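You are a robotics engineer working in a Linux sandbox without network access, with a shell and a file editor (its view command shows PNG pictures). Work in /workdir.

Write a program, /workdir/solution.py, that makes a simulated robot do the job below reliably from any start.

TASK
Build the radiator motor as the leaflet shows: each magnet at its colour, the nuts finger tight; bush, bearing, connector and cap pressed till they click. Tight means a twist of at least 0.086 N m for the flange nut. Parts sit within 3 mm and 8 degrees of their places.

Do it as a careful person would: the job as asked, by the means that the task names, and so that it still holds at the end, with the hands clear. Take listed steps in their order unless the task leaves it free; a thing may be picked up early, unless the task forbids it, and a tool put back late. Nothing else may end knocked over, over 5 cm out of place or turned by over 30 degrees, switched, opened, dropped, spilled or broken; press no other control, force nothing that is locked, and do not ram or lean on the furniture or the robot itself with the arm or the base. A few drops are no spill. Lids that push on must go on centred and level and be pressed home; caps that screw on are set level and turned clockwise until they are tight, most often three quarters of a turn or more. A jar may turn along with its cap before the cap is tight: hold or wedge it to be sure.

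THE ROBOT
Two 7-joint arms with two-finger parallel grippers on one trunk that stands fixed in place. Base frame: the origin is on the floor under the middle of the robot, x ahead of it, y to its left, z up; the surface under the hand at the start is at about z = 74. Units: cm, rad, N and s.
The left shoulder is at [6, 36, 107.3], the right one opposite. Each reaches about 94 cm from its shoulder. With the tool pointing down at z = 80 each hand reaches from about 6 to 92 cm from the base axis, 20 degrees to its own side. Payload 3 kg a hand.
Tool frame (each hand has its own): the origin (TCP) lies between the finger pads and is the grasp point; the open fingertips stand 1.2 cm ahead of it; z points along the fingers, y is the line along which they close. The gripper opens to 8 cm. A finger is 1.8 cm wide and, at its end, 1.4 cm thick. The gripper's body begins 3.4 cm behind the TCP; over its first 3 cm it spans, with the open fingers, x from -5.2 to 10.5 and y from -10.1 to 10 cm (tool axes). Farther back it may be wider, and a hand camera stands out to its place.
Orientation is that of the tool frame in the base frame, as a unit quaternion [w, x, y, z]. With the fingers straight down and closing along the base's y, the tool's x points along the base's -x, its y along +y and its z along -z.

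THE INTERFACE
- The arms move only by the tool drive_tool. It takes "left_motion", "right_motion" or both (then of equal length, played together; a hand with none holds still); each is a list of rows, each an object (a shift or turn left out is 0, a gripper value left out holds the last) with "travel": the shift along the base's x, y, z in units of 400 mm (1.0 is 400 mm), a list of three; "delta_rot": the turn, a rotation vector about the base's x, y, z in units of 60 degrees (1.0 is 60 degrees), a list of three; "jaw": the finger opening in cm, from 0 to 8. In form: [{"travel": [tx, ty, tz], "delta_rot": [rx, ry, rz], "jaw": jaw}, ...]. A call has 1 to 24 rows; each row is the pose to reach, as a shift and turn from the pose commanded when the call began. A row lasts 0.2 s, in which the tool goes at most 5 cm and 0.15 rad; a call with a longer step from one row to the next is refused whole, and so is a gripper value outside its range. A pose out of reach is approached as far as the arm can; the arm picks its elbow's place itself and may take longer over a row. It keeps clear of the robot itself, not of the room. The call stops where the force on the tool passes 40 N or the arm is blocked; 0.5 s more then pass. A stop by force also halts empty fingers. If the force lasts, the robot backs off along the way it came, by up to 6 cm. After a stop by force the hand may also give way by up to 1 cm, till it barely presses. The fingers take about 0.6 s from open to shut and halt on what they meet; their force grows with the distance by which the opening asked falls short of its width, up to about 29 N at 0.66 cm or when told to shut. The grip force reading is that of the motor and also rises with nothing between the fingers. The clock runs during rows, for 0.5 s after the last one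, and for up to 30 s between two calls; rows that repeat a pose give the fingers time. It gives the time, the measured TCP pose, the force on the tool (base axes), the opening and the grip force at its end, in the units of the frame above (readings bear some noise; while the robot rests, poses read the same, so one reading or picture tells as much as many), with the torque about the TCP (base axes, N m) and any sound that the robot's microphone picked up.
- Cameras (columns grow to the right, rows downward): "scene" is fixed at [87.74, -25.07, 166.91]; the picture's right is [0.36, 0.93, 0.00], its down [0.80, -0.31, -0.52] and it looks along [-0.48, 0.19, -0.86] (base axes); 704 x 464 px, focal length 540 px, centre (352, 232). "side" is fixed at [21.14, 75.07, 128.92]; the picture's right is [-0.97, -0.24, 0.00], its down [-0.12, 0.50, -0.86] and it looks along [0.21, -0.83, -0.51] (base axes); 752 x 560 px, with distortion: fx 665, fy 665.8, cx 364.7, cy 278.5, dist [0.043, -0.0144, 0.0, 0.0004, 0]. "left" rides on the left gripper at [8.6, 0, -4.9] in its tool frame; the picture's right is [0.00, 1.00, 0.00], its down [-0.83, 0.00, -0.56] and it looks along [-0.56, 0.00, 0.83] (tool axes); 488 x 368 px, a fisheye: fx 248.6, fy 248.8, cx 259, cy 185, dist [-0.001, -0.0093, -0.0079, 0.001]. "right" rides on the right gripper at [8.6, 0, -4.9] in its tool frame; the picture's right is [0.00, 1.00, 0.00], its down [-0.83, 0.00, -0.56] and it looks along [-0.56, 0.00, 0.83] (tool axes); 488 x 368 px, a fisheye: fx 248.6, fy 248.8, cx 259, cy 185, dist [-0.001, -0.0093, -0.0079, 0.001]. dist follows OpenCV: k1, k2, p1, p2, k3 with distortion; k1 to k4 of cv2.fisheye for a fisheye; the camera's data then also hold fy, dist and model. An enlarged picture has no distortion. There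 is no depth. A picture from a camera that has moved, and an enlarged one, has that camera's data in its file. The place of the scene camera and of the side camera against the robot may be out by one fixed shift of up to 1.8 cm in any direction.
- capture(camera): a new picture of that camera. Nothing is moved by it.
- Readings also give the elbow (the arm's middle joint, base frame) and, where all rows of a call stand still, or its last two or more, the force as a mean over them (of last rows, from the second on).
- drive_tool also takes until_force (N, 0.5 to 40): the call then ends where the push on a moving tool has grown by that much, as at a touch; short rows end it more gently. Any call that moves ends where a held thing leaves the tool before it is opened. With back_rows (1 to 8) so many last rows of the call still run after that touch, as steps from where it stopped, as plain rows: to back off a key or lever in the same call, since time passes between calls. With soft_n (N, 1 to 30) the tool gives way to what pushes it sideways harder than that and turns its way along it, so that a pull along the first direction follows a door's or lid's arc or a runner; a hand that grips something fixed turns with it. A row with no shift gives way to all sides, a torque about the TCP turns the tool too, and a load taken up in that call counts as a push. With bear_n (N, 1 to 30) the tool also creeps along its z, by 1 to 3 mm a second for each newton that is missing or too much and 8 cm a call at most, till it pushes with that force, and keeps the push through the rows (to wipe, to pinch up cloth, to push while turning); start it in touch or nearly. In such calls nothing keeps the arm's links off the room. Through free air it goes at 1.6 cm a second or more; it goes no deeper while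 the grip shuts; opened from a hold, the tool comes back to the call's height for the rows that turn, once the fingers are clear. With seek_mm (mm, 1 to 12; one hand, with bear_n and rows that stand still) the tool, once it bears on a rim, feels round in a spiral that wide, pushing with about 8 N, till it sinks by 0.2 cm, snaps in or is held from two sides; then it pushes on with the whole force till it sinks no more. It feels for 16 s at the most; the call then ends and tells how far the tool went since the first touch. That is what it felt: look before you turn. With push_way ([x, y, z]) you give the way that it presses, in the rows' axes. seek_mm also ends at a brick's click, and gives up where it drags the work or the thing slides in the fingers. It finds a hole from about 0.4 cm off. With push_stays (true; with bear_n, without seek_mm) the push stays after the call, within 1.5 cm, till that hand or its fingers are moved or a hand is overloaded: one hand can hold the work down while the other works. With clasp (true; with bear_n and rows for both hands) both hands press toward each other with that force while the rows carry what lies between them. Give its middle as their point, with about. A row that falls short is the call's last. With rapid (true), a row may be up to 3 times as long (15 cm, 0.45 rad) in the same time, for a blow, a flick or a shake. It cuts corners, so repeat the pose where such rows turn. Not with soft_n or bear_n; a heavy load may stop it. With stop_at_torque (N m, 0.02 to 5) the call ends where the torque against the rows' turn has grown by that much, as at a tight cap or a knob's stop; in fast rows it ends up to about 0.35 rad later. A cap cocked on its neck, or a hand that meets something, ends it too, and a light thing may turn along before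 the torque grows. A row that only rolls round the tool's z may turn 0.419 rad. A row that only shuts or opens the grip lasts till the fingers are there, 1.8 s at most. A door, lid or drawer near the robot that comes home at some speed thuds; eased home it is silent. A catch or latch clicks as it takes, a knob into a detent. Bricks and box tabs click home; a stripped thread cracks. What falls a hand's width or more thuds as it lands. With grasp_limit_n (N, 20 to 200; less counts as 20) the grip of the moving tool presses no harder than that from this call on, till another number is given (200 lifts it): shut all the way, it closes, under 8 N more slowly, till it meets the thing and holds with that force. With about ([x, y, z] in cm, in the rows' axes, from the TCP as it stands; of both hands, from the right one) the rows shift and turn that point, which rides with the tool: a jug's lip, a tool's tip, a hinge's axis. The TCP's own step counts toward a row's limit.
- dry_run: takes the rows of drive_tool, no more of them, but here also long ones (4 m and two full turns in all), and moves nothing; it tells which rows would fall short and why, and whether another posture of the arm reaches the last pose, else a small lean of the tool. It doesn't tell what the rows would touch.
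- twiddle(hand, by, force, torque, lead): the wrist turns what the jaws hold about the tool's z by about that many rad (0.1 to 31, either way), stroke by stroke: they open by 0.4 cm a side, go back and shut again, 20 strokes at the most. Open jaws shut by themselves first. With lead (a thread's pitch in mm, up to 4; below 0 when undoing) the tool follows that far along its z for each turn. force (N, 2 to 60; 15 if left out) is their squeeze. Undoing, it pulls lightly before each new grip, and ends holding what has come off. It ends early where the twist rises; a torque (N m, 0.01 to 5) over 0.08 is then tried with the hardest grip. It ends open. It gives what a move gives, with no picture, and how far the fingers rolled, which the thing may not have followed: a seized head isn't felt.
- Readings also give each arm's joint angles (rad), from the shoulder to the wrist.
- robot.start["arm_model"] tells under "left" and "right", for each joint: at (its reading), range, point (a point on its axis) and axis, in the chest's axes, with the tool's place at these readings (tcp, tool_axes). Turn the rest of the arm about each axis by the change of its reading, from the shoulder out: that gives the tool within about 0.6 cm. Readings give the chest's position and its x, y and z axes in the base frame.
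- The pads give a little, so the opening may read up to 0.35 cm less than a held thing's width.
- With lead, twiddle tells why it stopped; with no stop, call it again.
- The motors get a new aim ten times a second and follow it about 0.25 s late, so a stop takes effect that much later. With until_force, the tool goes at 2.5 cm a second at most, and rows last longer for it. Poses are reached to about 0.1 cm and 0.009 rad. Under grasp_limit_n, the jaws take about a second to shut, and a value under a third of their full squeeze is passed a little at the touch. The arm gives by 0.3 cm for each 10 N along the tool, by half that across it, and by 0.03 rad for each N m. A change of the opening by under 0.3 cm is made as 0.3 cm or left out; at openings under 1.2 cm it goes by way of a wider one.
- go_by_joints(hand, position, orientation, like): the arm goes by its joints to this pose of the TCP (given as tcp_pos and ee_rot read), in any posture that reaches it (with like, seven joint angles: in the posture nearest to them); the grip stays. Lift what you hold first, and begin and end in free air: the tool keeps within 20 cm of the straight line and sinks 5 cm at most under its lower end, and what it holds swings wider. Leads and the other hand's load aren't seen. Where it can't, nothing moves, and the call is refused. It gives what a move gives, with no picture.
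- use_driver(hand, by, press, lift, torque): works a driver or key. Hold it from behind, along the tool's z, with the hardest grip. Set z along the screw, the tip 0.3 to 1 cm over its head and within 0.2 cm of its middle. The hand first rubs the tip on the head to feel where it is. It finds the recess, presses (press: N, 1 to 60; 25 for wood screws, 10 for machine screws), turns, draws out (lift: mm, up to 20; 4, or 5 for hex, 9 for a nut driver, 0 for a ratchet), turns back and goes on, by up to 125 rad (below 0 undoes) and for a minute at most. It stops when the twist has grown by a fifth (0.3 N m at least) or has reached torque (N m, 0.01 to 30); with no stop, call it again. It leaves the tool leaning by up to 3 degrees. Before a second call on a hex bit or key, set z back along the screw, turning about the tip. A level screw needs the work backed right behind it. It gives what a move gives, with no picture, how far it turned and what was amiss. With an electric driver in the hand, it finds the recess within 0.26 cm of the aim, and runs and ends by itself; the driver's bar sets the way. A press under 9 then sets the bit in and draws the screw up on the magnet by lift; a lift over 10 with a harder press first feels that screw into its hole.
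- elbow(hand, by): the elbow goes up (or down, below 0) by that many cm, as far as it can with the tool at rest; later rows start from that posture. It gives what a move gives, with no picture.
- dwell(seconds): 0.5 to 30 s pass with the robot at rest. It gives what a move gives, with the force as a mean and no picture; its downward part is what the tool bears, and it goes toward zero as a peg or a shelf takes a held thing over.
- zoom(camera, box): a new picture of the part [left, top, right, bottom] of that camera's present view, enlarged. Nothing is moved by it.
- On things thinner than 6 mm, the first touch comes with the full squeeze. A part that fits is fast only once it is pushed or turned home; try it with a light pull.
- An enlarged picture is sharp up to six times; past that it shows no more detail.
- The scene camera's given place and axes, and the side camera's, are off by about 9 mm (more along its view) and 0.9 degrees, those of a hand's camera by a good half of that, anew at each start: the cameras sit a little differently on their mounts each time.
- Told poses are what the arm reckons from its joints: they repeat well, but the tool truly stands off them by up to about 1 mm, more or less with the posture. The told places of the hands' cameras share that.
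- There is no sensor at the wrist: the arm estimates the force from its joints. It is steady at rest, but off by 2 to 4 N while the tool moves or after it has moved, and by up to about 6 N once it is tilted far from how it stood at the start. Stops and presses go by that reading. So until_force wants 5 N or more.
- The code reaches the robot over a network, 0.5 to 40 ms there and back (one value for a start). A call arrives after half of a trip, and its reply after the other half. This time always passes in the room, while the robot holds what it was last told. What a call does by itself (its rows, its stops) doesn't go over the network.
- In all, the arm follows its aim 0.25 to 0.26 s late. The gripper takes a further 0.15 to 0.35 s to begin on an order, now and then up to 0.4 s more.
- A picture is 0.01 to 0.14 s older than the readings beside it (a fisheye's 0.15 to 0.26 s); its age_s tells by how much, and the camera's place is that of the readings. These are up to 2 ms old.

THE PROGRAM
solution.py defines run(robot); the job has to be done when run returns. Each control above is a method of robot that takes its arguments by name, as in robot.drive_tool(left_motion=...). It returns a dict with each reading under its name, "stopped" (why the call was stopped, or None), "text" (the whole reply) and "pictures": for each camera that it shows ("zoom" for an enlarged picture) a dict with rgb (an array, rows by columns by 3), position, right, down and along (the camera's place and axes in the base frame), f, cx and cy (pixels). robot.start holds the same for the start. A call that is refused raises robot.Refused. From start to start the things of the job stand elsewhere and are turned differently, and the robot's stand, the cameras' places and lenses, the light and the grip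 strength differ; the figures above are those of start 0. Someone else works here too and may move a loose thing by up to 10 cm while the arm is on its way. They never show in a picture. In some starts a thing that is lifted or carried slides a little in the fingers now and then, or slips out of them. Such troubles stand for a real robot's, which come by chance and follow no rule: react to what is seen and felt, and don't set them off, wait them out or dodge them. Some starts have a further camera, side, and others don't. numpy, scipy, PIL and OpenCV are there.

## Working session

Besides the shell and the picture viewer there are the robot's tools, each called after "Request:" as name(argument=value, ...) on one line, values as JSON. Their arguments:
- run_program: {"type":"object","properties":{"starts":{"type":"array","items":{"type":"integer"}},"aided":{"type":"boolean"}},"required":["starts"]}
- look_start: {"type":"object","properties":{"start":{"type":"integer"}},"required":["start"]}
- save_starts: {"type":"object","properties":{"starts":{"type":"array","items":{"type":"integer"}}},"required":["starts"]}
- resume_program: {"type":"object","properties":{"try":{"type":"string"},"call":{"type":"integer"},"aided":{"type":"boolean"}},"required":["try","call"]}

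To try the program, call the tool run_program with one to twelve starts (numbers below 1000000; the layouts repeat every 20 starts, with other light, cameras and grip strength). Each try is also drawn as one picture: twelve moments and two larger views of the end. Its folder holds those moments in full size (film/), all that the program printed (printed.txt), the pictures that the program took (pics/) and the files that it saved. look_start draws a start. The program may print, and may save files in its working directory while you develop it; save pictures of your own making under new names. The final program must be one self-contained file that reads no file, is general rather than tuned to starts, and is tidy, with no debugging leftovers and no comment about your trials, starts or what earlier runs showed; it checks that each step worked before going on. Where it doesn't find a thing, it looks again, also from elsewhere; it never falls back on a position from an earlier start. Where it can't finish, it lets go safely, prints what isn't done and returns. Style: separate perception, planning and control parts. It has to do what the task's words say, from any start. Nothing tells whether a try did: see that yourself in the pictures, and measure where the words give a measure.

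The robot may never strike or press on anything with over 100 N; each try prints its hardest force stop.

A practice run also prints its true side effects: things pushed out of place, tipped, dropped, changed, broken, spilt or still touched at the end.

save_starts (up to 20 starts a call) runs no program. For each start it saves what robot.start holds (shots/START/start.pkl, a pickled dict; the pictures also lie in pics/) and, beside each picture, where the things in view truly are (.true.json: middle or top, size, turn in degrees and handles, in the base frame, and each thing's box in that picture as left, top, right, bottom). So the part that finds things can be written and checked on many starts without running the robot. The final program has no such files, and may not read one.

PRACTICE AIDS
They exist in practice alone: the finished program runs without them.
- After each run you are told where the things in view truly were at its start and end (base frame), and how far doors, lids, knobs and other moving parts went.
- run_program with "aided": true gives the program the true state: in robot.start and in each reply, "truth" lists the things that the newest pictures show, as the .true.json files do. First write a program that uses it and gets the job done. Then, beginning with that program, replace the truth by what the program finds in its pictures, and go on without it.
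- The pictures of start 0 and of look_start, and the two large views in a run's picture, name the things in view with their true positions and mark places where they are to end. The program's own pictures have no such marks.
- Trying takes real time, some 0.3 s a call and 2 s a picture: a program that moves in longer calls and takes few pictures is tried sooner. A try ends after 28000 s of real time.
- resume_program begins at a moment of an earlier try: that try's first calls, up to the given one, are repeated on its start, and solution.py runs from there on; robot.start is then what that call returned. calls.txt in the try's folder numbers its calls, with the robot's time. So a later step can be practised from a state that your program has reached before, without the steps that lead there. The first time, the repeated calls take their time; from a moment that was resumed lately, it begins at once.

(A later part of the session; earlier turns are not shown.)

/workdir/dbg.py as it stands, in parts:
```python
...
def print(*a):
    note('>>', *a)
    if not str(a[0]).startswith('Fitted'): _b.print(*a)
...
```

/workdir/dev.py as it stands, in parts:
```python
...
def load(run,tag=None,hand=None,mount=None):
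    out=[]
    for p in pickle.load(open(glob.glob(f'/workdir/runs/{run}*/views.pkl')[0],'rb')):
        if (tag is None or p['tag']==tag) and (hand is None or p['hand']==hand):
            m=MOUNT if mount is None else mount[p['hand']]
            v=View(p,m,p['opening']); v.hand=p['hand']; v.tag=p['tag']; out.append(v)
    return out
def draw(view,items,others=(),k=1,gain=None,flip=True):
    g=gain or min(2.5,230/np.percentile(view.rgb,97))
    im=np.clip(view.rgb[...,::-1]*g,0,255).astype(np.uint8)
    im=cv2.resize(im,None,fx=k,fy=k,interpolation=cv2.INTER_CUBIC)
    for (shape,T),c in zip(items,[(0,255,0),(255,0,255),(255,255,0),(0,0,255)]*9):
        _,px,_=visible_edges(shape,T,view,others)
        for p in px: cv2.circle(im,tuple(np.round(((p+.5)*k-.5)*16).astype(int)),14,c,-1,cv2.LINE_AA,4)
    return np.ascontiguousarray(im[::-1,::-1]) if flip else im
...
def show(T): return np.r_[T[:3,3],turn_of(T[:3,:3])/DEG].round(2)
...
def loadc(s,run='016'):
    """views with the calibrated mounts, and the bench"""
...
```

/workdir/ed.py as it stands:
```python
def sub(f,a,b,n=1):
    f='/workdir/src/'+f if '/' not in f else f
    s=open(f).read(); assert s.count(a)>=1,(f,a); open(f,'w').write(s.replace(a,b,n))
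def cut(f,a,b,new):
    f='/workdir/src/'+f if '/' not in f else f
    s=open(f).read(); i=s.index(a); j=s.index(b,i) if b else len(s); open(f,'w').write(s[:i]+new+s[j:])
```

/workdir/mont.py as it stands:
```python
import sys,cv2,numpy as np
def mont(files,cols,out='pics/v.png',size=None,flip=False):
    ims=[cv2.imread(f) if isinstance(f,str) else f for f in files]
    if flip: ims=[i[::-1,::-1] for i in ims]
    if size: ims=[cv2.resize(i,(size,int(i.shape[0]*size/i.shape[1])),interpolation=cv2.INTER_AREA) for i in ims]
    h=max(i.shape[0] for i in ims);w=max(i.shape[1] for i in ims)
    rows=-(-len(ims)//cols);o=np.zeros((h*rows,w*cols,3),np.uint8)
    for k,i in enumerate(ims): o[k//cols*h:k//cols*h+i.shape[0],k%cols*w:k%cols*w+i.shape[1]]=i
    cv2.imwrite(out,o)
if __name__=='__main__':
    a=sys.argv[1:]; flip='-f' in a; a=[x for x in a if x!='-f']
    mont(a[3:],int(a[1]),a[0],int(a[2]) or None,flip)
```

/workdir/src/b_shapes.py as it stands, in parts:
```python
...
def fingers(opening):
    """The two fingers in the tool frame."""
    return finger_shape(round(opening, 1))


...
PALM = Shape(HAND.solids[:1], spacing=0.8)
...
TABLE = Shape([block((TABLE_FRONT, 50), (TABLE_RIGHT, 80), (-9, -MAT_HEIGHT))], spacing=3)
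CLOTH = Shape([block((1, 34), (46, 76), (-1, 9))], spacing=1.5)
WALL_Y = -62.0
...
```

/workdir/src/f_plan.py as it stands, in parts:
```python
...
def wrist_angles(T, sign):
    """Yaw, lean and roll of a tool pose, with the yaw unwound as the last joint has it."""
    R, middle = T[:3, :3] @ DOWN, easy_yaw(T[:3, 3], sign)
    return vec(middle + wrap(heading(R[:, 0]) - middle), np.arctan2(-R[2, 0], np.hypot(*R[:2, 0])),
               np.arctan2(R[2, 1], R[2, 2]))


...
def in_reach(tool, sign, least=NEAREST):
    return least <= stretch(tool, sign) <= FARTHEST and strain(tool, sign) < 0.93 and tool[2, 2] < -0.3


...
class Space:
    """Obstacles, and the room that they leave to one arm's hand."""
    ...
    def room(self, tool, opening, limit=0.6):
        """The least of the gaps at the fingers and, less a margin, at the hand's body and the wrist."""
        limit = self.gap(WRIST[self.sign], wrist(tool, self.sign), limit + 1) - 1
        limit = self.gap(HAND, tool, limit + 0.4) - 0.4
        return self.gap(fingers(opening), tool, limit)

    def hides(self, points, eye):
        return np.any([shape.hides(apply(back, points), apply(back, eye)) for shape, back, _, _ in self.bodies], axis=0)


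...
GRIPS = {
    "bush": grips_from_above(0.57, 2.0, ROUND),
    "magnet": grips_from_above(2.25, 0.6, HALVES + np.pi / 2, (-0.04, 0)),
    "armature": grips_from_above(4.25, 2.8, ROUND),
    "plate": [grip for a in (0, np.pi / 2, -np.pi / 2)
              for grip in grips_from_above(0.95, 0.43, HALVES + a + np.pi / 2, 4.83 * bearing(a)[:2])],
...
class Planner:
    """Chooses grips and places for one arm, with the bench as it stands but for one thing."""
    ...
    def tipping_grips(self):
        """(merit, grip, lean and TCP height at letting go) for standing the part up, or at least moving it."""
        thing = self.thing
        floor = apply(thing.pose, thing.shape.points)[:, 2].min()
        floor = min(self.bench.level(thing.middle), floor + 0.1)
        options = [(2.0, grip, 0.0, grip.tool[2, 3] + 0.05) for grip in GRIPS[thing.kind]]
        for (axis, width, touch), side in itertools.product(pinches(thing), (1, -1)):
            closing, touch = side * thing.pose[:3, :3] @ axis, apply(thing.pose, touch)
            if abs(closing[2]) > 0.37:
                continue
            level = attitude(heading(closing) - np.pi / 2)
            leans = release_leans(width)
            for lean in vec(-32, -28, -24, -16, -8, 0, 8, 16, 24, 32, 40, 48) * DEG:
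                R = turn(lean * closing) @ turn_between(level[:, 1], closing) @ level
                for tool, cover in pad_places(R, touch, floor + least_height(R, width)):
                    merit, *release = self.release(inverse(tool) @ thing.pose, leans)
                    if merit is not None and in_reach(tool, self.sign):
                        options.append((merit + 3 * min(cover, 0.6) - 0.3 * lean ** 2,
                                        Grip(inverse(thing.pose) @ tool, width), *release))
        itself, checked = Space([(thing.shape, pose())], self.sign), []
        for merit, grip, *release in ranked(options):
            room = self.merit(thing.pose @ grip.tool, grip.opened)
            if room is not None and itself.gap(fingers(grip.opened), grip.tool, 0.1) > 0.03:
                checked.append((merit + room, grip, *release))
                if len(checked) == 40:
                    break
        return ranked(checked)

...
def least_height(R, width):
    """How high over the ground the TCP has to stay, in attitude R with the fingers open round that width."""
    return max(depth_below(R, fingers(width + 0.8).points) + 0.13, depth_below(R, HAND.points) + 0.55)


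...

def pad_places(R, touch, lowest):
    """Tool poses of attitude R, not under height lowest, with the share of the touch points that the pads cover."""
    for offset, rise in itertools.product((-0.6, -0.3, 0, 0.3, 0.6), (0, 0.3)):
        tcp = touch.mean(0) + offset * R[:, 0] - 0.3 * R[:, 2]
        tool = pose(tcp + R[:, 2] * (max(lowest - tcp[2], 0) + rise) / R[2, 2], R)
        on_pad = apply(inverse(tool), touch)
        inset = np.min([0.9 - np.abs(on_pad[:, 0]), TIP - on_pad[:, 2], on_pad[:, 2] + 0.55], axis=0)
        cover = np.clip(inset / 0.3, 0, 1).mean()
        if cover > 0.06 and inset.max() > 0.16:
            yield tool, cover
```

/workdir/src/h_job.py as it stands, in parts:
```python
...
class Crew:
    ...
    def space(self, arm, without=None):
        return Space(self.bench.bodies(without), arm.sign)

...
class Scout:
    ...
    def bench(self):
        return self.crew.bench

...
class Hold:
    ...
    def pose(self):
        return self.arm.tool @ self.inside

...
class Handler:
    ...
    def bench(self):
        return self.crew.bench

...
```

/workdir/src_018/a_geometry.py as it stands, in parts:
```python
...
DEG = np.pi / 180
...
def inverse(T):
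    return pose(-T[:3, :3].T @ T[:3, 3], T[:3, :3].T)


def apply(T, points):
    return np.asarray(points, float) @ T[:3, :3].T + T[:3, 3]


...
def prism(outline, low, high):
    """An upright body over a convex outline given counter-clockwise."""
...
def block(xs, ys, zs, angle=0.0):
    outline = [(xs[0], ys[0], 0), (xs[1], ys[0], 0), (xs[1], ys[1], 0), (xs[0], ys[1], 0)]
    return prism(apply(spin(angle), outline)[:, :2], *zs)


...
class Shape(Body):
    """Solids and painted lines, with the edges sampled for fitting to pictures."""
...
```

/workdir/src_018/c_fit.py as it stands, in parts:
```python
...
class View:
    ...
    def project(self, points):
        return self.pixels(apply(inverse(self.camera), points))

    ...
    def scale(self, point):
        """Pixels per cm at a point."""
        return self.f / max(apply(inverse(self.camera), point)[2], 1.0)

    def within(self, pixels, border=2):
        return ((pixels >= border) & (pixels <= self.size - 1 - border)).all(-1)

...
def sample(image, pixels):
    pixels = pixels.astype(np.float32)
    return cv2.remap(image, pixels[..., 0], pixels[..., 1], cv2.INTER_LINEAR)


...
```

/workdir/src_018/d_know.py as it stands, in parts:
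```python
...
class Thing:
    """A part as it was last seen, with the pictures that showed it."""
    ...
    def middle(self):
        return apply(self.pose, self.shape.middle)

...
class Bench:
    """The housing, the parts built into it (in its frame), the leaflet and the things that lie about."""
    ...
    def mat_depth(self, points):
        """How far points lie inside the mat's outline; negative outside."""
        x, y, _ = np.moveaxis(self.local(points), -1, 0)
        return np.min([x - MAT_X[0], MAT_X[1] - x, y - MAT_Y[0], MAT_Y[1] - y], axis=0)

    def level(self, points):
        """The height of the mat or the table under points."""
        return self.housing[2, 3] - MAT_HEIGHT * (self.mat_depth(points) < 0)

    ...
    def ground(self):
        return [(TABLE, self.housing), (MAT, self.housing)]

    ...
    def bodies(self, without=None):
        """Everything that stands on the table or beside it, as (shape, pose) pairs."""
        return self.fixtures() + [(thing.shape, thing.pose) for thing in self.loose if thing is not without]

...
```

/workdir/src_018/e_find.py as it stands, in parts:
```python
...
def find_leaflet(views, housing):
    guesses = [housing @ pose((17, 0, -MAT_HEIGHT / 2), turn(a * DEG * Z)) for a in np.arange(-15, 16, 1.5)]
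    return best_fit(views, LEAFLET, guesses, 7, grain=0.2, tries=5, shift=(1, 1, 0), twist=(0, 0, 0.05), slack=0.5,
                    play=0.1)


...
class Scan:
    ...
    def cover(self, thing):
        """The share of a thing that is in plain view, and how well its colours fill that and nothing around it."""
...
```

```bash
cd /workdir && cat src/e_find.py
```

```text
# =============================================================================
# Perception: the housing, the cameras' mounts and the leaflet
# =============================================================================

def pixel_grid(view, step):
    columns, rows = (np.arange(0, size - step + 1, step) + (step - 1) / 2 for size in view.size)
    return np.stack(np.meshgrid(columns, rows), -1)


def find_housing(view, level):
    """The housing's rough pose in an overview: the dark round thing whose edges fit best."""
    shape, grey = SHAPES["housing"], cv2.resize(view.rgb.mean(2), None, fx=0.5, fy=0.5, interpolation=cv2.INTER_AREA)
    places = view.on_level(pixel_grid(view, 2), level + 2)
    size = int(4 * view.scale(places[len(places) // 2, len(places) // 2]))
    darkness = 1 - cv2.blur(grey, (size, size)) / cv2.blur(grey, (int(2.5 * size),) * 2)
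    darkness[(np.abs(places[..., 0] - 50) > 14) | (np.abs(places[..., 1]) > 22)] = 0
    fits = []
    for _, cell in peaks(darkness, size, 0.1)[:3]:
        guesses = [pose((*places[cell][:2], level), turn(a * DEG * Z)) for a in range(-12, 13, 3)]
        fits.append(best_fit([view], shape, guesses, 2.5, grain=0.1, shift=(1, 1, 0), twist=(0, 0, 0.05), slack=0.25))
    found = max(fits, key=lambda found: found.match, default=None)
    return found.pose if found and found.match > 0.35 else None


def peaks(values, spacing, least):
    """(value, cell) of the local maxima above least, highest first."""
    tops = (values == ndimage.maximum_filter(values, max(int(spacing), 3))) & (values > least)
    labels, count = ndimage.label(tops, np.ones((3, 3)))
    return ranked((values[cell], cell) for cell in ndimage.maximum_position(values, labels, range(1, count + 1)))


def calibrate(views, rough, height_doubt=3.0):
    """The camera's true mount, the housing's pose and the worst match, from views of it from several sides."""
    shape = SHAPES["housing"]
    marks = np.array([p + z * Z for p in STUDS for z in (0, STUD_TOP)])
    seen = []
    for view in views:
        sight = unit(rough[:3, 3] - view.eye)
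        guesses = [shifted(rough @ spin(a * DEG), d * sight) for a in (-2.5, 0, 2.5) for d in np.arange(-2.8, 2.9, 0.7)]
        found = best_fit([view], shape, guesses, 2.5, twist=(0.02, 0.02, 0.05), slack=0.25)
        if found.match > 0.45:
            seen.append((view, view.project(apply(found.pose, marks))))
    spread = np.r_[1, 1, 1, 0.02, 0.02, 0.02, 3, 3, height_doubt, 0.003, 0.003, 0.1]

    def mounted(x):
        return nudged(MOUNT, x[:6])

    def place(x, k=None):
        return nudged(rough, x[6:12] if k is None else x[6:12] + x[12 + 6 * k:18 + 6 * k])

    def misfit(x):
        gaps = [view.pixels(apply(inverse(view.tool @ mounted(x)) @ place(x), marks)) - pixels
                for view, pixels in seen]
        return np.r_[np.ravel(gaps), x / spread]

    x = least_squares(misfit, np.zeros(12), loss="soft_l1", x_scale=spread).x
    play = np.tile([0.04] * 3 + [0.0012] * 3, len(views))
    x = align(views, shape, place, np.r_[x, 0 * play], np.r_[spread, play], 0.1, mounted=mounted)
    for view in views:
        view.set_mount(mounted(x))
    return mounted(x), place(x), min(edge_match(edge_hits(view, shape, place(x, k))) for k, view in enumerate(views))


def red_marks(views, housing):
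    """The angles of the two marks on the housing's rim that are red, not blue."""
    def warmth(angle):
        spots = apply(housing, [4.96 * bearing(angle + d) + RIM * Z for d in np.linspace(-0.18, 0.18, 7)])
        colours = np.concatenate([view.colours(spots) for view in views]) + 8
        return np.log(colours[:, 0] / colours[:, 2]).mean()

    return sorted(QUARTERS, key=warmth)[2:]


def find_leaflet(views, housing):
    guesses = [housing @ pose((17, 0, -MAT_HEIGHT / 2), turn(a * DEG * Z)) for a in np.arange(-15, 16, 1.5)]
    return best_fit(views, LEAFLET, guesses, 7, grain=0.2, tries=5, shift=(1, 1, 0), twist=(0, 0, 0.05), slack=0.5,
                    play=0.1)


# =============================================================================
# Perception: loose parts
# =============================================================================

# A tint is (log of red over blue, log of green over their mean); light and shade change it little.
MAT_TINT, TABLE_TINT, TINT_NOISE = vec(0.26, 0.042), vec(0.465, 0.062), vec(0.04, 0.013)


# Large, middling and small parts: the score from which one counts as seen, and for each part its colours,
# of which the first leads to it, and the least area (cm2) that this one covers.
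LOOKS = (
    (0.28, {"armature": (("copper", "grey"), 9), "plate": (("beige",), 9), "shield": (("brass", "grey"), 14)}),
    (0.35, {"red magnet": (("red",), 1.6), "blue magnet": (("blue",), 1.4), "connector": (("yellow",), 1.0),
            "cap": (("grey",), 2.6), "stand": (("wood",), 3.5)}),
    (0.38, {"bearing": (("red", "grey"), 0.2), "bush": (("brass", "grey"), 0.4), "brush": (("grey", "copper"), 0.4),
            "nut": (("grey",), 0.2), "spacer": (("grey",), 0.2)}),
)
COLOURS = {name: colours for _, looks in LOOKS for name, (colours, _) in looks.items()}
ON_SIDE, ON_END, OVER = turn(np.pi / 2 * X), turn(np.pi / 2 * Y), turn(np.pi * X)
LEVEL = np.eye(3)
# The ways in which a part can rest: its attitude, the turn after which it looks the same, and the step to try.
RESTS = {
    "bush": [(LEVEL, 1, 1), (ON_SIDE, 180, 15)],
    "spacer": [(LEVEL, 1, 1), (ON_SIDE, 180, 15)],
    "bearing": [(LEVEL, 1, 1), (ON_SIDE, 180, 15)],
    "stand": [(LEVEL, 1, 1)],
    "cap": [(LEVEL, 1, 1), (OVER, 1, 1), (ON_SIDE, 360, 15)],
    "nut": [(LEVEL, 60, 15), (OVER, 60, 15), (turn(100 * DEG * X), 360, 15)],
    "brush": [(LEVEL, 180, 12), (OVER, 180, 12), (ON_SIDE, 360, 12), (ON_END, 360, 15)],
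    "connector": [(ON_END, 360, 12), (ON_SIDE, 360, 12), (LEVEL, 180, 12), (OVER, 180, 12)],
    "magnet": [(LEVEL, 360, 8), (ON_END, 180, 9), (ON_END.T, 180, 9)],
    "armature": [(LEVEL, 1, 1), (turn(22 * DEG * X), 360, 20)],
    "plate": [(LEVEL, 360, 5)],
    "shield": [(LEVEL, 360, 4)],
}


def landed(shape, T, bench, eye):
    """T moved along the line of sight until the shape rests on the mat or the table."""
    for _ in range(2):
        points = apply(T, shape.points)
        sight = apply(T, shape.middle) - eye
        on_mat = bench.mat_depth(points) > 0.08
        T = shifted(T, sight / sight[2] * (bench.housing[2, 3] - MAT_HEIGHT * ~on_mat - points[:, 2]).max())
    return T


def resting_poses(kind, spot, bench, eye):
    """Lists of poses at a spot, one list for each way of resting, with how far their tilt is in doubt."""
    shape = SHAPES[kind]
    depth = bench.mat_depth(spot)
    outward = -unit([bench.mat_depth(spot + e) - bench.mat_depth(spot - e) for e in (0.1 * X, 0.1 * Y, 0 * Z)])
    on_edge = -shape.radius - 0.4 < depth < 0.9
    slopes = [(0,)] + ([(4, 8) if shape.radius > 4 else (13, 26, 39, 50)] if on_edge else [])
    for (R, period, step), tilts in itertools.product(RESTS[kind], slopes):
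        attitudes = [turn(tilt * DEG * np.cross(Z, outward)) @ turn(a * DEG * Z) @ R
                     for tilt in tilts for a in range(0, period, step)]
        poses = [landed(shape, pose(spot - A @ shape.middle, A), bench, eye) for A in attitudes]
        yield poses, 0.15 if tilts[0] else 0.06 if np.abs(R[2]).max() < 0.999 or R is not LEVEL else 0.0


def dot_evidence(view, T):
    """What a view says for or against a brush's copper dot being where pose T has it."""
    spots = apply(T, [(0, 0, 1.1), (0.6, 0, 1.04), (-0.6, 0, 1.04)])
    if unit(view.eye - spots[0]) @ T[:3, 2] < 0.3:
        return 0
    colours = view.colours(spots) + 8
    warmth = np.log(colours[:, 0] / colours[:, 2])
    return 60 * np.clip((warmth[0] - warmth[1:].max() - 0.25) / 0.2, -1, 1)


def locate(views, kind, spot, reach, bench, others=(), known=None):
    """The fit of a part near a spot that the views give most evidence for.

    The first view leads the search; a pose already known is kept unless another is clearly better.
    """
    shape, view = SHAPES[kind], views[0]
    grain = max(0.05, 0.015 * shape.radius)
    for _ in range(2):
        starts = ranked((score, T, doubt) for poses, doubt in resting_poses(kind, spot, bench, view.eye)
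                        for score, T in search(view, shape, poses, reach, others, grain)[:6 if shape.radius > 6 else 2])
        spot, before = apply(starts[0][1], shape.middle) if starts else spot, spot
        if flat_distance(spot, before) * shape.radius < 0.15 * np.linalg.norm(spot - view.eye):
            break  # near enough to the first spot for the perspective to have been right
    starts = [(0, landed(shape, T, bench, view.eye), doubt) for score, T, doubt in starts[:8] if score > 0.6 * starts[0][0]]
    if known is not None:
        starts.append((0.1, known, 0.0 if known[2, 2] > 0.99995 else 0.1))
    fits = []
    for favour, T, doubt in starts:
        found = fit(views, shape, T, (1, 1, 0.05 + doubt), (doubt, doubt, 0.3), 3 * grain, others)
        dots = sum(dot_evidence(v, found.pose) for v in views) if kind == "brush" else 0
        fits.append((found.evidence + abs(found.evidence) * (favour - 0.5 * doubt) + dots, found))
    return ranked(fits)[0][1] if fits else None


def blurred(image, sigma):
    """A wide Gaussian blur, done on a smaller copy."""
    factor = min(1.0, 2 / sigma)
    small = cv2.resize(image, None, fx=factor, fy=factor, interpolation=cv2.INTER_AREA)
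    small = cv2.GaussianBlur(small, (0, 0), sigma * factor, borderType=cv2.BORDER_CONSTANT)
    return cv2.resize(small, image.shape[1::-1])


def disc(radius):
    return cv2.getStructuringElement(cv2.MORPH_ELLIPSE, (2 * int(round(radius)) + 1,) * 2)


def grown(mask, radius):
    """The mask made wider by so many cells, or narrower if that is negative."""
    return (cv2.dilate if radius > 0 else cv2.erode)(mask.astype(np.uint8), disc(abs(radius))) > 0


class Scan:
    """A view, at half its resolution, split into bare ground and what stands out from it."""

    def __init__(self, view, bench):
        self.view, self.bench = view, bench
        self.rays = view.ray(pixel_grid(view, 2))
        drop = np.minimum(self.rays[..., 2:], -0.05)
        top, self.places = (view.eye + self.rays * (bench.housing[2, 3] - d - view.eye[2]) / drop for d in (0, MAT_HEIGHT))
        self.scale = view.scale(top[len(top) // 2, len(top) // 2]) / 2
        self.spread = (self.scale * (top - view.eye) @ view.camera[:3, 2] * 2 / view.f) ** 2
        x, y, _ = np.moveaxis(bench.local(self.places), -1, 0)
        self.open = (x > TABLE_FRONT + 0.3) & (x < 45) & (y > TABLE_RIGHT + 0.6) & (y < 70) & (self.rays[..., 2] < -0.3)
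        self.hide(bench.fixtures()[:-1] + [(fingers(view.opening), view.tool), (PALM, view.tool)], 0.35)
        small = cv2.resize(view.rgb, self.open.shape[::-1], interpolation=cv2.INTER_AREA)
        red, green, blue = np.moveaxis(np.log(cv2.GaussianBlur(small, (0, 0), max(0.6, 0.03 * self.scale)) + 8), -1, 0)
        self.tint = np.stack([red - blue, green - (red + blue) / 2], -1)
        oddness = self.balance(np.maximum(bench.mat_depth(top), bench.mat_depth(self.places)))
        self.odd = grown(grown(oddness > 3, -0.09 * self.scale), 0.09 * self.scale)
        warm, green = np.moveaxis(self.tint, -1, 0)
        x, y, _ = np.moveaxis(bench.local(top), -1, 0)
        label = (x > LABEL_X[0] - 0.25) & (x < LABEL_X[1] + 0.25) & (np.abs(y) < LABEL_HALF + 0.3)
        paper = label & (warm > 0.06) & (warm < 0.3)
        self.open &= ~grown(grown(paper, 0.25 * self.scale), -0.2 * self.scale)
        gold = green - 0.1 * warm - 0.017
        self.colours = {
            "grey": (warm < 0.2) & (warm > -0.4) & (np.abs(green) < 0.1) & (oddness > 2), "blue": warm < -0.35,
            "red": (green < -0.1) & (warm > 0.25), "copper": (warm > 0.6) & (np.abs(green + 0.03) < 0.12),
            "beige": (gold > 0.017) & (oddness > 2), "brass": gold > 0.045, "yellow": gold > 0.15,
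            "wood": (warm > 0.36) & (np.abs(gold) < 0.035) & (oddness > 2.5)}

    def balance(self, mat_depth):
        """Takes the light's colour out of the tints; returns how unlike the ground each cell is."""
        step = TABLE_TINT - MAT_TINT
        for sigma, tolerance in ((50, 3), (50, 2), (4, 2), (2.5, 1.5), (0, 0)):
            share = np.clip((self.tint - MAT_TINT)[..., 0] / step[0], mat_depth < -0.3, mat_depth < 0.4)
            rest = self.tint - MAT_TINT - share[..., None] * step
            oddness = np.linalg.norm(rest / TINT_NOISE, axis=-1)
            if sigma:
                weight = self.open * np.exp(-0.5 * (oddness / tolerance) ** 2)
                sums = blurred(np.dstack([weight, weight[..., None] * rest]), min(sigma * self.scale, 200))
                self.tint = self.tint - sums[..., 1:] / (sums[..., :1] + 0.02)
        return oddness

    def silhouette(self, shape, T):
        mask = np.zeros(self.rays.shape[:2], bool)
        middle = apply(T, shape.middle) - self.view.eye
        distance = np.linalg.norm(middle)
        near = self.rays @ middle > np.sqrt(max(distance ** 2 - shape.radius ** 2, 0))
        if near.any():
            back = inverse(T)
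            far = self.view.eye + (distance + shape.radius) * self.rays[near]
            mask[near] = shape.hides(apply(back, far), apply(back, self.view.eye))
        return mask

    def hide(self, bodies, margin):
        for shape, T in bodies:
            mask = self.silhouette(shape, T)
            if mask.any():
                self.open &= ~ndimage.binary_fill_holes(grown(mask, margin * self.scale))

    def cover(self, thing):
        """The share of a thing that is in plain view, and how well its colours fill that and nothing around it."""
        inside = self.silhouette(thing.shape, thing.pose)
        coloured = np.any([self.colours[colour] for colour in COLOURS[thing.name]], axis=0) & self.open
        around = grown(inside, 0.45 * self.scale) & ~grown(inside, 0.2 * self.scale)
        shown = (inside & self.open).sum()
        framed = self.view.within(self.view.project(apply(thing.pose, thing.shape.points))).mean()
        return (framed ** 6 * shown / (inside.sum() + 1),
                (inside & coloured).sum() / (shown + 2 * (around & coloured).sum() + 1))

    def rate(self, name, found):
        """The thing at a fitted pose, scored by its edges and colours."""
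        thing = Thing(name, found.pose, views=[self.view])
        share, fill = self.cover(thing)
        thing.score = found.match * fill * min(share / 0.45, 1)
        return thing

    def seeds(self, name, least, zone):
        """Places within the zone where there is enough of a part's leading colour."""
        shape = SHAPES[name.split()[-1]]
        sigma = 0.7 * shape.radius
        cells = self.colours[COLOURS[name][0]] & self.open
        area = blurred(cells * self.spread, sigma * self.scale) * 2 * np.pi * sigma ** 2
        for _, cell in peaks(area, 2 * sigma * self.scale, least):
            if zone[cell]:
                height = self.bench.level(self.places[cell]) + shape.middle[2]
                yield self.view.eye + self.rays[cell] * (height - self.view.eye[2]) / self.rays[cell][2]

    def missing(self, things):
        """Those of the known things that are gone; the others are taken out of the picture."""
        gone = []
        for thing in sorted(things, key=lambda thing: np.linalg.norm(thing.middle - self.view.eye)):
            share, fill = self.cover(thing)
            if share > 0.5 and fill < 0.25:
                gone.append(thing)
            else:
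                self.hide([(thing.shape, thing.pose)], 0.4)
        return gone

    def recognise(self, zone, sizes=LOOKS):
        """The parts that lie in a zone of the picture."""
        things = []
        for sure, looks in sizes:
            tried, rivals = collections.defaultdict(list), []
            while True:
                others = [(thing.shape, thing.pose) for thing in things] + [(SHAPES["housing"], self.bench.housing)]
                for name, (_, least) in looks.items():
                    kind = name.split()[-1]
                    reach = 0.5 + 0.35 * SHAPES[kind].radius
                    for spot in itertools.islice(self.seeds(name, least, zone), 5):
                        if all(flat_distance(spot, other) > reach / 2 for other in tried[name]):
                            tried[name].append(spot)
                            found = locate([self.view], kind, spot, reach, self.bench, others)
                            rivals += [(name, found)] if found else []
                rated = ranked((self.rate(*rival).score, rival) for rival in rivals)
                note_rivals([self.rate(*rival) for rival in rivals])
                rivals = [rival for score, rival in rated if score > sure / 2]
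                if not rated or rated[0][0] < sure:
                    break
                things.append(self.rate(*rivals.pop(0)))
                self.hide([(things[-1].shape, things[-1].pose)], 0.25)
        return things

    def blobs(self):
        """(place, reach) of the patches that nothing known accounts for, largest first."""
        odd = grown(self.odd & self.open, 0.5 * self.scale)
        labels, count = ndimage.label(odd)
        found = []
        for k in range(1, count + 1):
            cells = (labels == k) & self.odd & self.open
            if cells.sum() > 0.45 * self.scale ** 2:
                places = self.view.on_level(2 * np.argwhere(cells)[:, ::-1] + 0.5, self.bench.housing[2, 3])
                middle = (places.min(0) + places.max(0)) / 2
                found.append((cells.sum(), middle, np.linalg.norm(places - middle, axis=1).max()))
        return [blob[1:] for blob in ranked(found)]

    def zone(self, place, reach):
        """The cells that see the mat's level within reach of a place."""
        drop = (place[2] - self.view.eye[2]) / np.minimum(self.rays[..., 2:], -0.05)
        return np.linalg.norm(self.view.eye + self.rays * drop - place, axis=-1) < reach


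# =============================================================================
# Perception: parts in the hand and in the motor
# =============================================================================

def fit_held(view, shape, inside, others):
    """The fit of a held part, whose pose in the tool frame was inside and may have slid."""
    def from_guess(guess):
        return fit([view], shape, view.tool @ guess, (0.08, 0.1, 0.06), (0.03, 0.05, 0.03), 0.12, others,
                   view.tool[:3, :3], 0.01)

    found = from_guess(inside)
    if found.match < 0.42 or np.linalg.norm((inverse(view.tool) @ found.pose - inside)[:3, 3]) > 0.2:
        slides = [pose((0, 0, z)) @ spin(a * DEG, Y) @ inside for z in np.arange(-0.3, 1.0, 0.15) for a in (-14, 0, 14)]
        found = max([found] + [from_guess(guess) for guess in slides], key=lambda other: other.evidence)
    return found


def fit_motor(view, bench, others):
    return fit([view], bench.motor(), bench.housing, (0.15, 0.15, 0.1), (0.005, 0.005, 0.01), 0.12, others, play=0.005)


def fit_seated(view, kind, seat, others):
    """The fit of a part that was let go at a seat, and may have stayed above it."""
    angles = np.arange(0, 60, 15) * DEG if kind == "nut" else [0]
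    fits = [fit([view], SHAPES[kind], shifted(seat @ spin(a), z * Z), (0.08, 0.08, 0.15), (0.04, 0.04, 0.1), 0.12,
                others, play=0.005) for z in (0, 0.3, 0.6, 0.95) for a in angles]
    return max(fits, key=lambda found: found.match)


def fit_perched(views, kind, T, others):
    """The fit of a part that lies on the motor in any way near pose T."""
    shape, tilt = SHAPES[kind], 0.5 / SHAPES[kind].radius
    guesses = [nudged(T, np.r_[0, 0, z, tilt * axis]) for z in (0, 0.5) for axis in (0 * X, X, -X, Y, -Y)]
    starts = [guess for _, guess in search(views[0], shape, guesses, 1.2, others)[:4]] + [T]
    return max((fit(views, shape, start, (0.3, 0.3, 0.3), (0.15, 0.15, 0.15), 0.2, others) for start in starts),
               key=lambda found: found.evidence)


def sits(found, seat):
    """Whether a fit shows a part in its seat."""
    offset = inverse(seat) @ found.pose
    return found.match > 0.3 and np.abs(offset[:3, 3]).max() < 0.27 and offset[2, 2] > np.cos(7 * DEG)
```

View /workdir/shots/5/pics/000_scene.png

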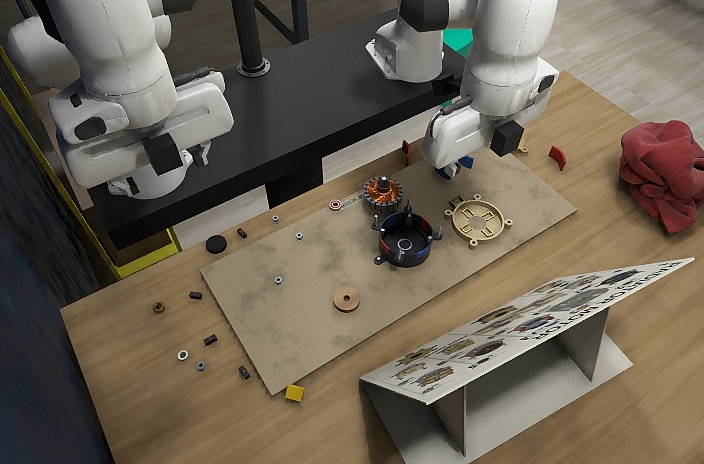

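```bash
cd /workdir && cat > t10.py <<'E'
from dev import *
s=25
V,H=loadc(s); b=Bench(H,find_leaflet([V[0],V[5]],H).pose); f=f'cache/loose{s}.pkl'
b.loose=[Thing(*a) for a in pickle.load(open(f,'rb'))]
print(show(H), show(b.leaflet))
for t in b.loose:
    print(t.name, t.middle.round(1), round(t.tilt/DEG))
for t in b.loose:
    if t.name=='red magnet' and t.middle[1]>38:
        P=Planner(b,t,1)
        for g in GRIPS['magnet']:
            tool=t.pose@g.tool
            print(wrist_angles(tool,1)/DEG, in_reach(tool,1), P.ground.room(tool,g.opened,0.1), P.space.room(tool,g.opened))
            for nm,bd in zip([x.name for x in b.built]+['leaflet','cloth','wall']+[x.name for x in b.loose if x is not t], b.bodies(t)):
                r=Space([bd],1).room(tool,g.opened)
                if r<0.5: print('   ',nm,r)
    if t.name=='connector':
        P=Planner(b,t,-1); print(show(t.pose)); print(len(P.tipping_grips()))
        P2=Planner(b,t,-1); P2.space=Space([],-1); tg=P2.tipping_grips(); print(len(tg))
        for m,g,*r in tg[:40:4]:
            tool=t.pose@g.tool
            print(round(m,1),g.width,wrist_angles(tool,-1)/DEG, [(nm,round(Space([bd],-1).room(tool,g.opened),2)) for nm,bd in zip([x.name for x in b.built]+['leaflet','cloth','wall']+[x.name for x in b.loose if x is not t], b.bodies(t)) if Space([bd],-1).room(tool,g.opened)<0.1])
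E
python3 t10.py
```

```text
[52.14 -1.95 74.98  0.    0.    0.2 ] [71.25 -3.01 74.53  0.    0.   -5.56]
shield [39.2 36.4 75.6] 7
red magnet [51.7 40.8 75.5] 0
blue magnet [40.8 22.6 76.4] 0
plate [54.6 13.5 75.8] 0
armature [40.3  1.2 78.5] 0
blue magnet [40.6 16.5 76.4] 0
red magnet [32.  13.7 75.5] 0
cap [ 31.3 -32.3  74.6] 0
connector [ 65.9 -34.1  75.2] 92
stand [ 56.2 -18.   75.5] 0
bearing [36.4 -7.7 75.4] 0
bush [ 38.7 -46.8  74.6] 0
nut [ 39.9 -40.5  74.7] 93
nut [ 53.2 -44.9  74.5] 0
brush [ 49.6 -41.6  74.7] 177
spacer [ 49.7 -46.7  74.4] 0
brush [ 58.2 -39.4  74.6] 0
nut [ 32.  -19.5  74.5] 0
brush [ 31.7 -26.8  74.6] 0
nut [ 39.2 -17.9  75.4] 0
[-195.298   -0.       0.   ] False 0.10000000000000009 -3.419308768041327
    cloth -3.419308768041327
[-15.298  -0.      0.   ] True 0.10000000000000009 -3.419308768041327
    cloth -3.419308768041327
[ 64.94 -34.95  75.29 -10.05  96.95  56.62]
0
0
```

```bash
cd /workdir && cat > t10.py <<'E'
from dev import *
s=25
V,H=loadc(s); b=Bench(H,find_leaflet([V[0],V[5]],H).pose); f=f'cache/loose{s}.pkl'
b.loose=[Thing(*a) for a in pickle.load(open(f,'rb'))]
t=[t for t in b.loose if t.name=='connector'][0]
print(t.pose.round(2))
ims=[]
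for i,v in enumerate(V):
    p=v.project(t.middle[None])[0]
    if 20<p[0]<v.size[0]-20 and 20<p[1]<v.size[1]-20 and v.scale(t.middle)>12:
        print(i,v.tag,v.scale(t.middle)); ims.append(draw(v,[(t.shape,t.pose)]))
cv2.imwrite('pics/v.png',np.hstack([cv2.resize(i,(488,488)) for i in ims[-2:]]))
ims=[cv2.resize(cv2.imread(f'shots/{k}/pics/000_scene.png')[60:330,440:],None,fx=0.8,fy=0.8) for k in range(20)]
cv2.imwrite('pics/w.png',np.vstack([np.hstack(ims[k:k+5]) for k in range(0,20,5)]))
E
python3 t10.py
```

```text
[[ -0.38  -0.57   0.73  64.94]
 [  0.36   0.64   0.68 -34.95]
 [ -0.86   0.52  -0.04  75.29]
 [  0.     0.     0.     1.  ]]
15 tile 12.553013188945721
16 tile 12.387530603881151
```

View /workdir/pics/v.png

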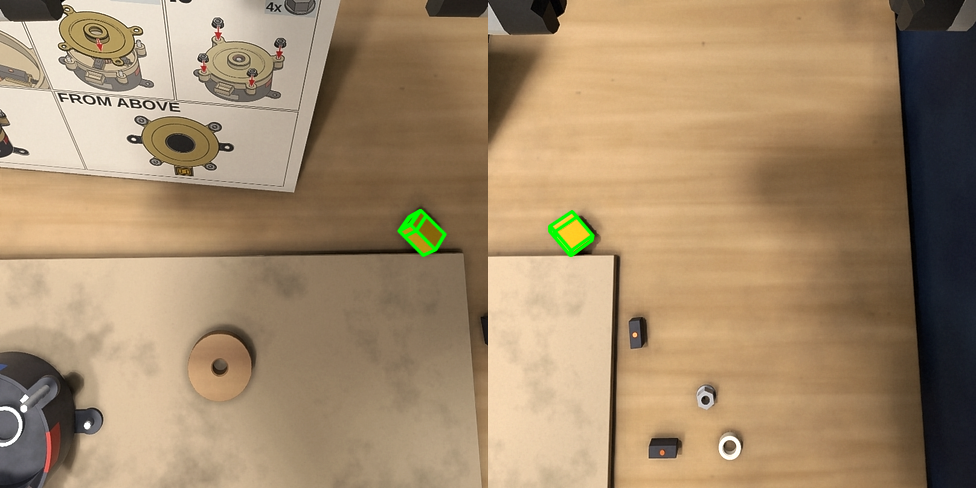

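View /workdir/pics/w.png

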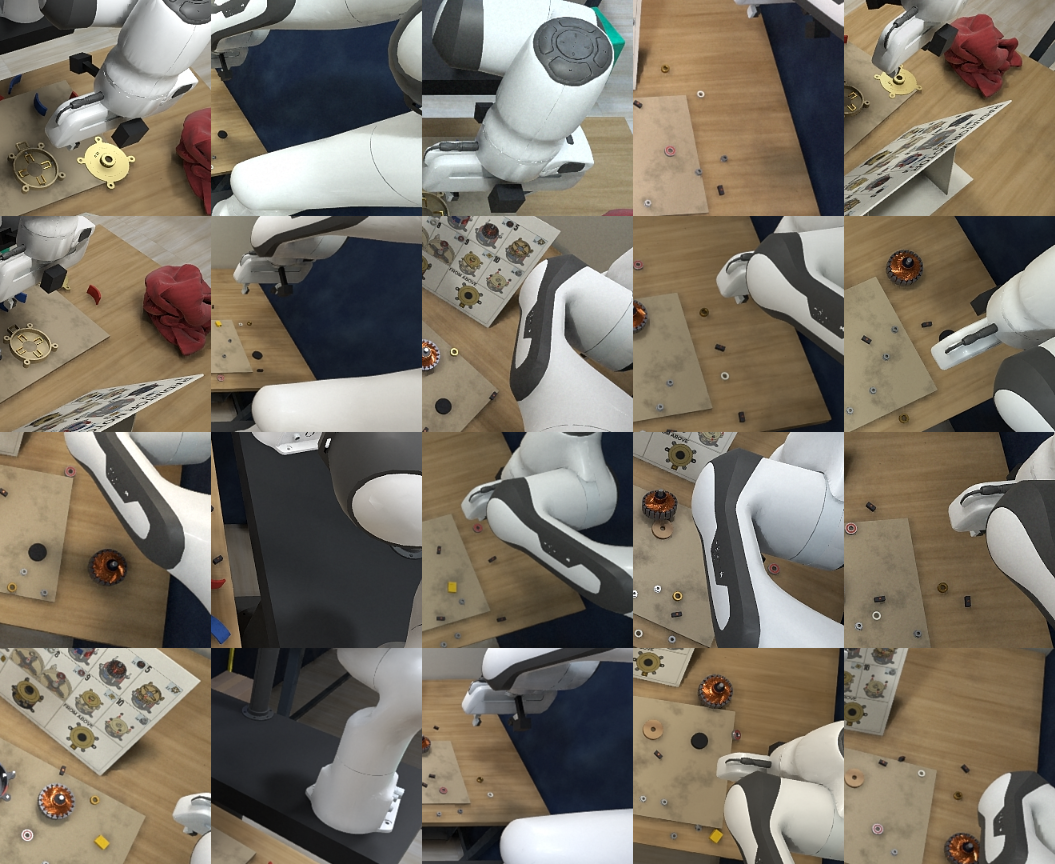

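```bash
cd /workdir && cat > t10.py <<'E'
from dev import *
ims=[]
for s in range(20,30):
    try: V,H=loadc(s)
    except Exception as e: print(s,e); continue
    best=None
    for i,v in enumerate(V):
        if v.hand!='left': continue
        P=apply(H,np.array([(x,y,3) for x in range(0,30,3) for y in range(42,66,3)],float))
        w=v.within(v.project(P)).mean()
        if best is None or w>best[0]: best=(w,i,v)
    v=best[2]; print(s,best[:2],v.tag,v.eye.round(),show(H)[:2])
    ims.append(cv2.resize(draw(v,[(CLOTH,H)]),(300,300)))
while len(ims)<10: ims.append(0*ims[0])
cv2.imwrite('pics/w.png',np.vstack([np.hstack(ims[k:k+5]) for k in range(0,10,5)]))
E
python3 t10.py; ls shots/*/pics/*side.png | wc -l
```

```text
20 (np.float64(0.75), 11) tile [ 63.  38. 107.] [51.98 -2.  ]
21 (np.float64(0.725), 11) tile [ 63.  38. 108.] [47.1  -2.04]
22 (np.float64(0.7375), 11) tile [ 62.  38. 108.] [52.17 -1.94]
23 (np.float64(0.5125), 26) run [50. 28. 86.] [47.22  2.98]
24 (np.float64(0.5), 11) tile [ 63.  38. 108.] [47.    3.12]
25 (np.float64(0.7375), 11) tile [ 63.  38. 108.] [52.14 -1.95]
26 (np.float64(1.0), 11) tile [ 63.  38. 108.] [ 52.04 -11.99]
27 (np.float64(0.2875), 11) tile [ 63.  38. 109.] [47.1   8.01]
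28 (np.float64(0.7375), 21) run [41. 15. 87.] [47.06  3.11]
29 (np.float64(0.75), 11) tile [ 63.  38. 108.] [52.14 -2.07]
20
```

View /workdir/pics/w.png

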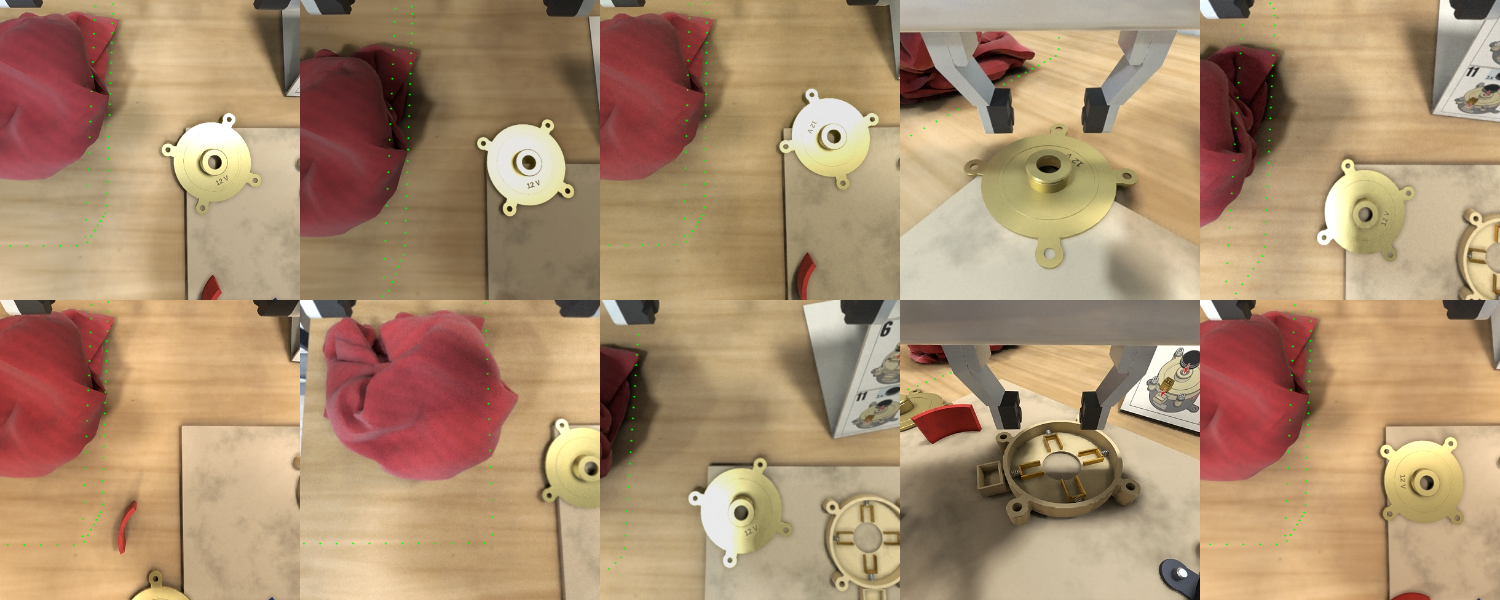

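```bash
cd /workdir && cat > t10.py <<'E'
from dev import *
xs,ys,zs=np.arange(-2,40,1.),np.arange(40,80,1.),np.arange(-0.5,16,1.)
G=np.stack(np.meshgrid(xs,ys,zs,indexing='ij'),-1); seen=np.zeros(G.shape[:3]); out=seen.copy()
for s in range(20,30):
    V,H=loadc(s)
    for v in V:
        if v.hand!='left': continue
        P=apply(H,G.reshape(-1,3)); front=(P-v.eye)@v.camera[:3,2]>5
        px=v.project(P); ok=v.within(px)&front
        if ok.sum()<50: continue
        ok[ok]&=~(fingers(v.opening).hides(apply(inverse(v.tool),P[ok]),apply(inverse(v.tool),v.eye))|PALM.hides(apply(inverse(v.tool),P[ok]),apply(inverse(v.tool),v.eye)))
        if not ok.any(): continue
        c=sample(v.rgb,px[ok])+8; l=np.log(c); red=(l[:,1]-(l[:,0]+l[:,2])/2<-0.1)|(c.max(1)<45)
        seen.reshape(-1)[ok]+=1; out.reshape(-1)[ok]+=~red
inside=(out<0.12*seen+0.1)&(seen>0)
h=np.where(inside,G[...,2]+.5,-1).max(2)
print('    '+''.join(f'{int(y):3d}' for y in ys[::2]))
for i in range(0,len(xs),2): print(f'{int(xs[i]):3d} '+''.join('  .' if v<0 else f'{int(v):3d}' for v in h[i,::2]))
E
python3 t10.py
```

```text
Traceback (most recent call last):
  File "/workdir/t10.py", line 13, in <module>
    c=sample(v.rgb,px[ok])+8; l=np.log(c); red=(l[:,1]-(l[:,0]+l[:,2])/2<-0.1)|(c.max(1)<45)
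                                                ~^^^^^
IndexError: index 1 is out of bounds for axis 1 with size 1
```

```bash
cd /workdir && sed -i 's/c=sample(v.rgb,px\[ok\])+8;/q=px[ok].round().astype(int); c=v.rgb[q[:,1],q[:,0]]+8.0;/' t10.py && python3 t10.py
```

```text
     40 42 44 46 48 50 52 54 56 58 60 62 64 66 68 70 72 74 76 78
 -2   .  .  .  .  .  .  .  .  .  .  .  .  .  .  .  .  .  .  .  .
  0   .  .  .  .  .  .  .  .  .  .  .  .  .  .  .  .  .  .  .  .
  2   .  .  .  .  .  .  .  .  .  .  .  .  .  .  .  .  .  .  .  .
  4   .  .  .  .  .  .  .  .  .  .  .  .  .  .  .  .  .  .  .  .
  6   .  .  .  .  .  .  .  4  4  .  .  .  .  .  .  .  .  .  .  .
  8   .  .  .  .  . 13 16 15 11  6  2  .  .  .  .  .  .  .  .  .
 10   .  .  . 14 16 16 16 16 16 14  9  5  1  .  .  .  .  .  .  .
 12   .  . 16 15 16 16 16 16 16 16 12  8  3  .  .  .  .  .  .  .
 14   .  . 16 16 16 16 16 16 16 16 13  9  5  1  .  1  .  .  .  .
 16   .  . 16 15 16 16 16 16 16 16 13  9  5  1  .  .  0  0  .  .
 18   .  . 16 15 16 16 16 16 16 16 14 10  5  1  .  .  0  0  .  .
 20   .  . 14 15 15 16 14 15 13 14 13 10 10  1  .  .  0  .  .  .
 22   .  . 16 11 11 15 11 12 10  9 10  9  6  3  .  .  0  .  .  .
 24   .  .  .  7  7  7  7  7  6  5  5  5  4  2  .  0  .  .  .  .
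 26   .  .  .  2  3  4  3  1  4  1  0  1  1  0  .  .  .  .  .  .
 28   .  .  .  .  .  0  0  .  .  .  .  .  .  .  .  .  .  .  .  .
 30   .  .  .  .  .  .  .  .  .  .  .  .  .  .  .  .  .  .  .  .
 32   .  .  .  .  .  .  .  .  .  .  .  .  .  .  .  .  .  .  .  .
 34   .  .  .  .  .  .  .  .  .  0  .  .  .  .  .  .  .  .  .  .
 36   .  .  .  .  .  .  .  .  .  .  .  .  .  .  .  .  .  .  .  .
 38   .  .  .  .  .  .  .  .  .  0  .  .  .  .  .  .  .  .  .  .
```

```bash
cd /workdir && grep -n "def prism" -A12 src/a_geometry.py && python3 - <<'E'
from ed import *
sub('b_shapes.py','CLOTH = Shape([block((1, 34), (46, 76), (-1, 9))], spacing=1.5)','CLOTH = Shape([prism([(6, 52), (9.5, 46), (15, 43.5), (30, 45), (32, 72), (9, 72), (6, 60)], -1, 9)], spacing=1.5)')
sub('f_plan.py','''        floor = min(self.bench.level(thing.middle), floor + 0.1)
''','''        floor = min(self.bench.level(thing.middle), floor + 0.1)
        rises = [0, 0.3] + [self.bench.housing[2, 3] - floor] * (-4 < self.bench.mat_depth(thing.middle) < 1)
''')
sub('f_plan.py','pad_places(R, touch, floor + least_height(R, width)):','pad_places(R, touch, floor + least_height(R, width), rises):')
sub('f_plan.py','''def pad_places(R, touch, lowest):
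    """Tool poses of attitude R, not under height lowest, with the share of the touch points that the pads cover."""
    for offset, rise in itertools.product((-0.6, -0.3, 0, 0.3, 0.6), (0, 0.3)):''','''def pad_places(R, touch, lowest, rises):
    """Tool poses of attitude R, a rise over height lowest, with the share of the touch points that the pads cover."""
    for offset, rise in itertools.product((-0.6, -0.3, 0, 0.3, 0.6), rises):''')
E
sed -i 's/if r is None or len(r)>3: msg+=f. route {r and len(r)}./if r is None or len(r[1])>2: msg+=f" route {r and len(r[1])}"/' t7.py; grep -n route t7.py; (python3 t7.py 20 21 22 23 24 > /tmp/a.txt 2>&1 & python3 t7.py 25 26 27 28 29 > /tmp/b.txt 2>&1; wait); cat /tmp/a.txt /tmp/b.txt | grep -v "blobs\|Counter"
```

```text
179:def prism(outline, low, high):
180-    """An upright body over a convex outline given counter-clockwise."""
181-    corners = [vec(x, y, 0) for x, y in outline]
182-    sides = list(zip(corners, corners[1:] + corners[:1]))
183-    normals = [unit(np.cross(b - a, Z)) for a, b in sides]
184-    solid = Solid(normals + [Z, -Z], [n @ a for n, (a, _) in zip(normals, sides)] + [high, -low])
185-    for a, b in sides:
186-        solid.curves += [segment(a + low * Z, b + low * Z), segment(a + high * Z, b + high * Z),
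187-                         segment(a + low * Z, a + high * Z)]
188-    return solid
189-
190-
191-def block(xs, ys, zs, angle=0.0):
35:                    r=route(a,c,4,sp,H[2,3]+12)
36:                    if r is None or len(r[1])>2: msg+=f" route {r and len(r[1])}"
== 20 [51.98 -2.  ] [ 90. 270.] [52.   -2.01]
Traceback (most recent call last):
  File "/workdir/t7.py", line 26, in <module>
    tg=P.tipping_grips()
  File "ALL", line 1411, in tipping_grips
TypeError: can't multiply sequence by non-int of type 'numpy.bool'
== 25 [52.14 -1.95] [ 90. 270.] [52.12 -1.84]
Traceback (most recent call last):
  File "/workdir/t7.py", line 26, in <module>
    tg=P.tipping_grips()
  File "ALL", line 1411, in tipping_grips
TypeError: can't multiply sequence by non-int of type 'numpy.bool'
```

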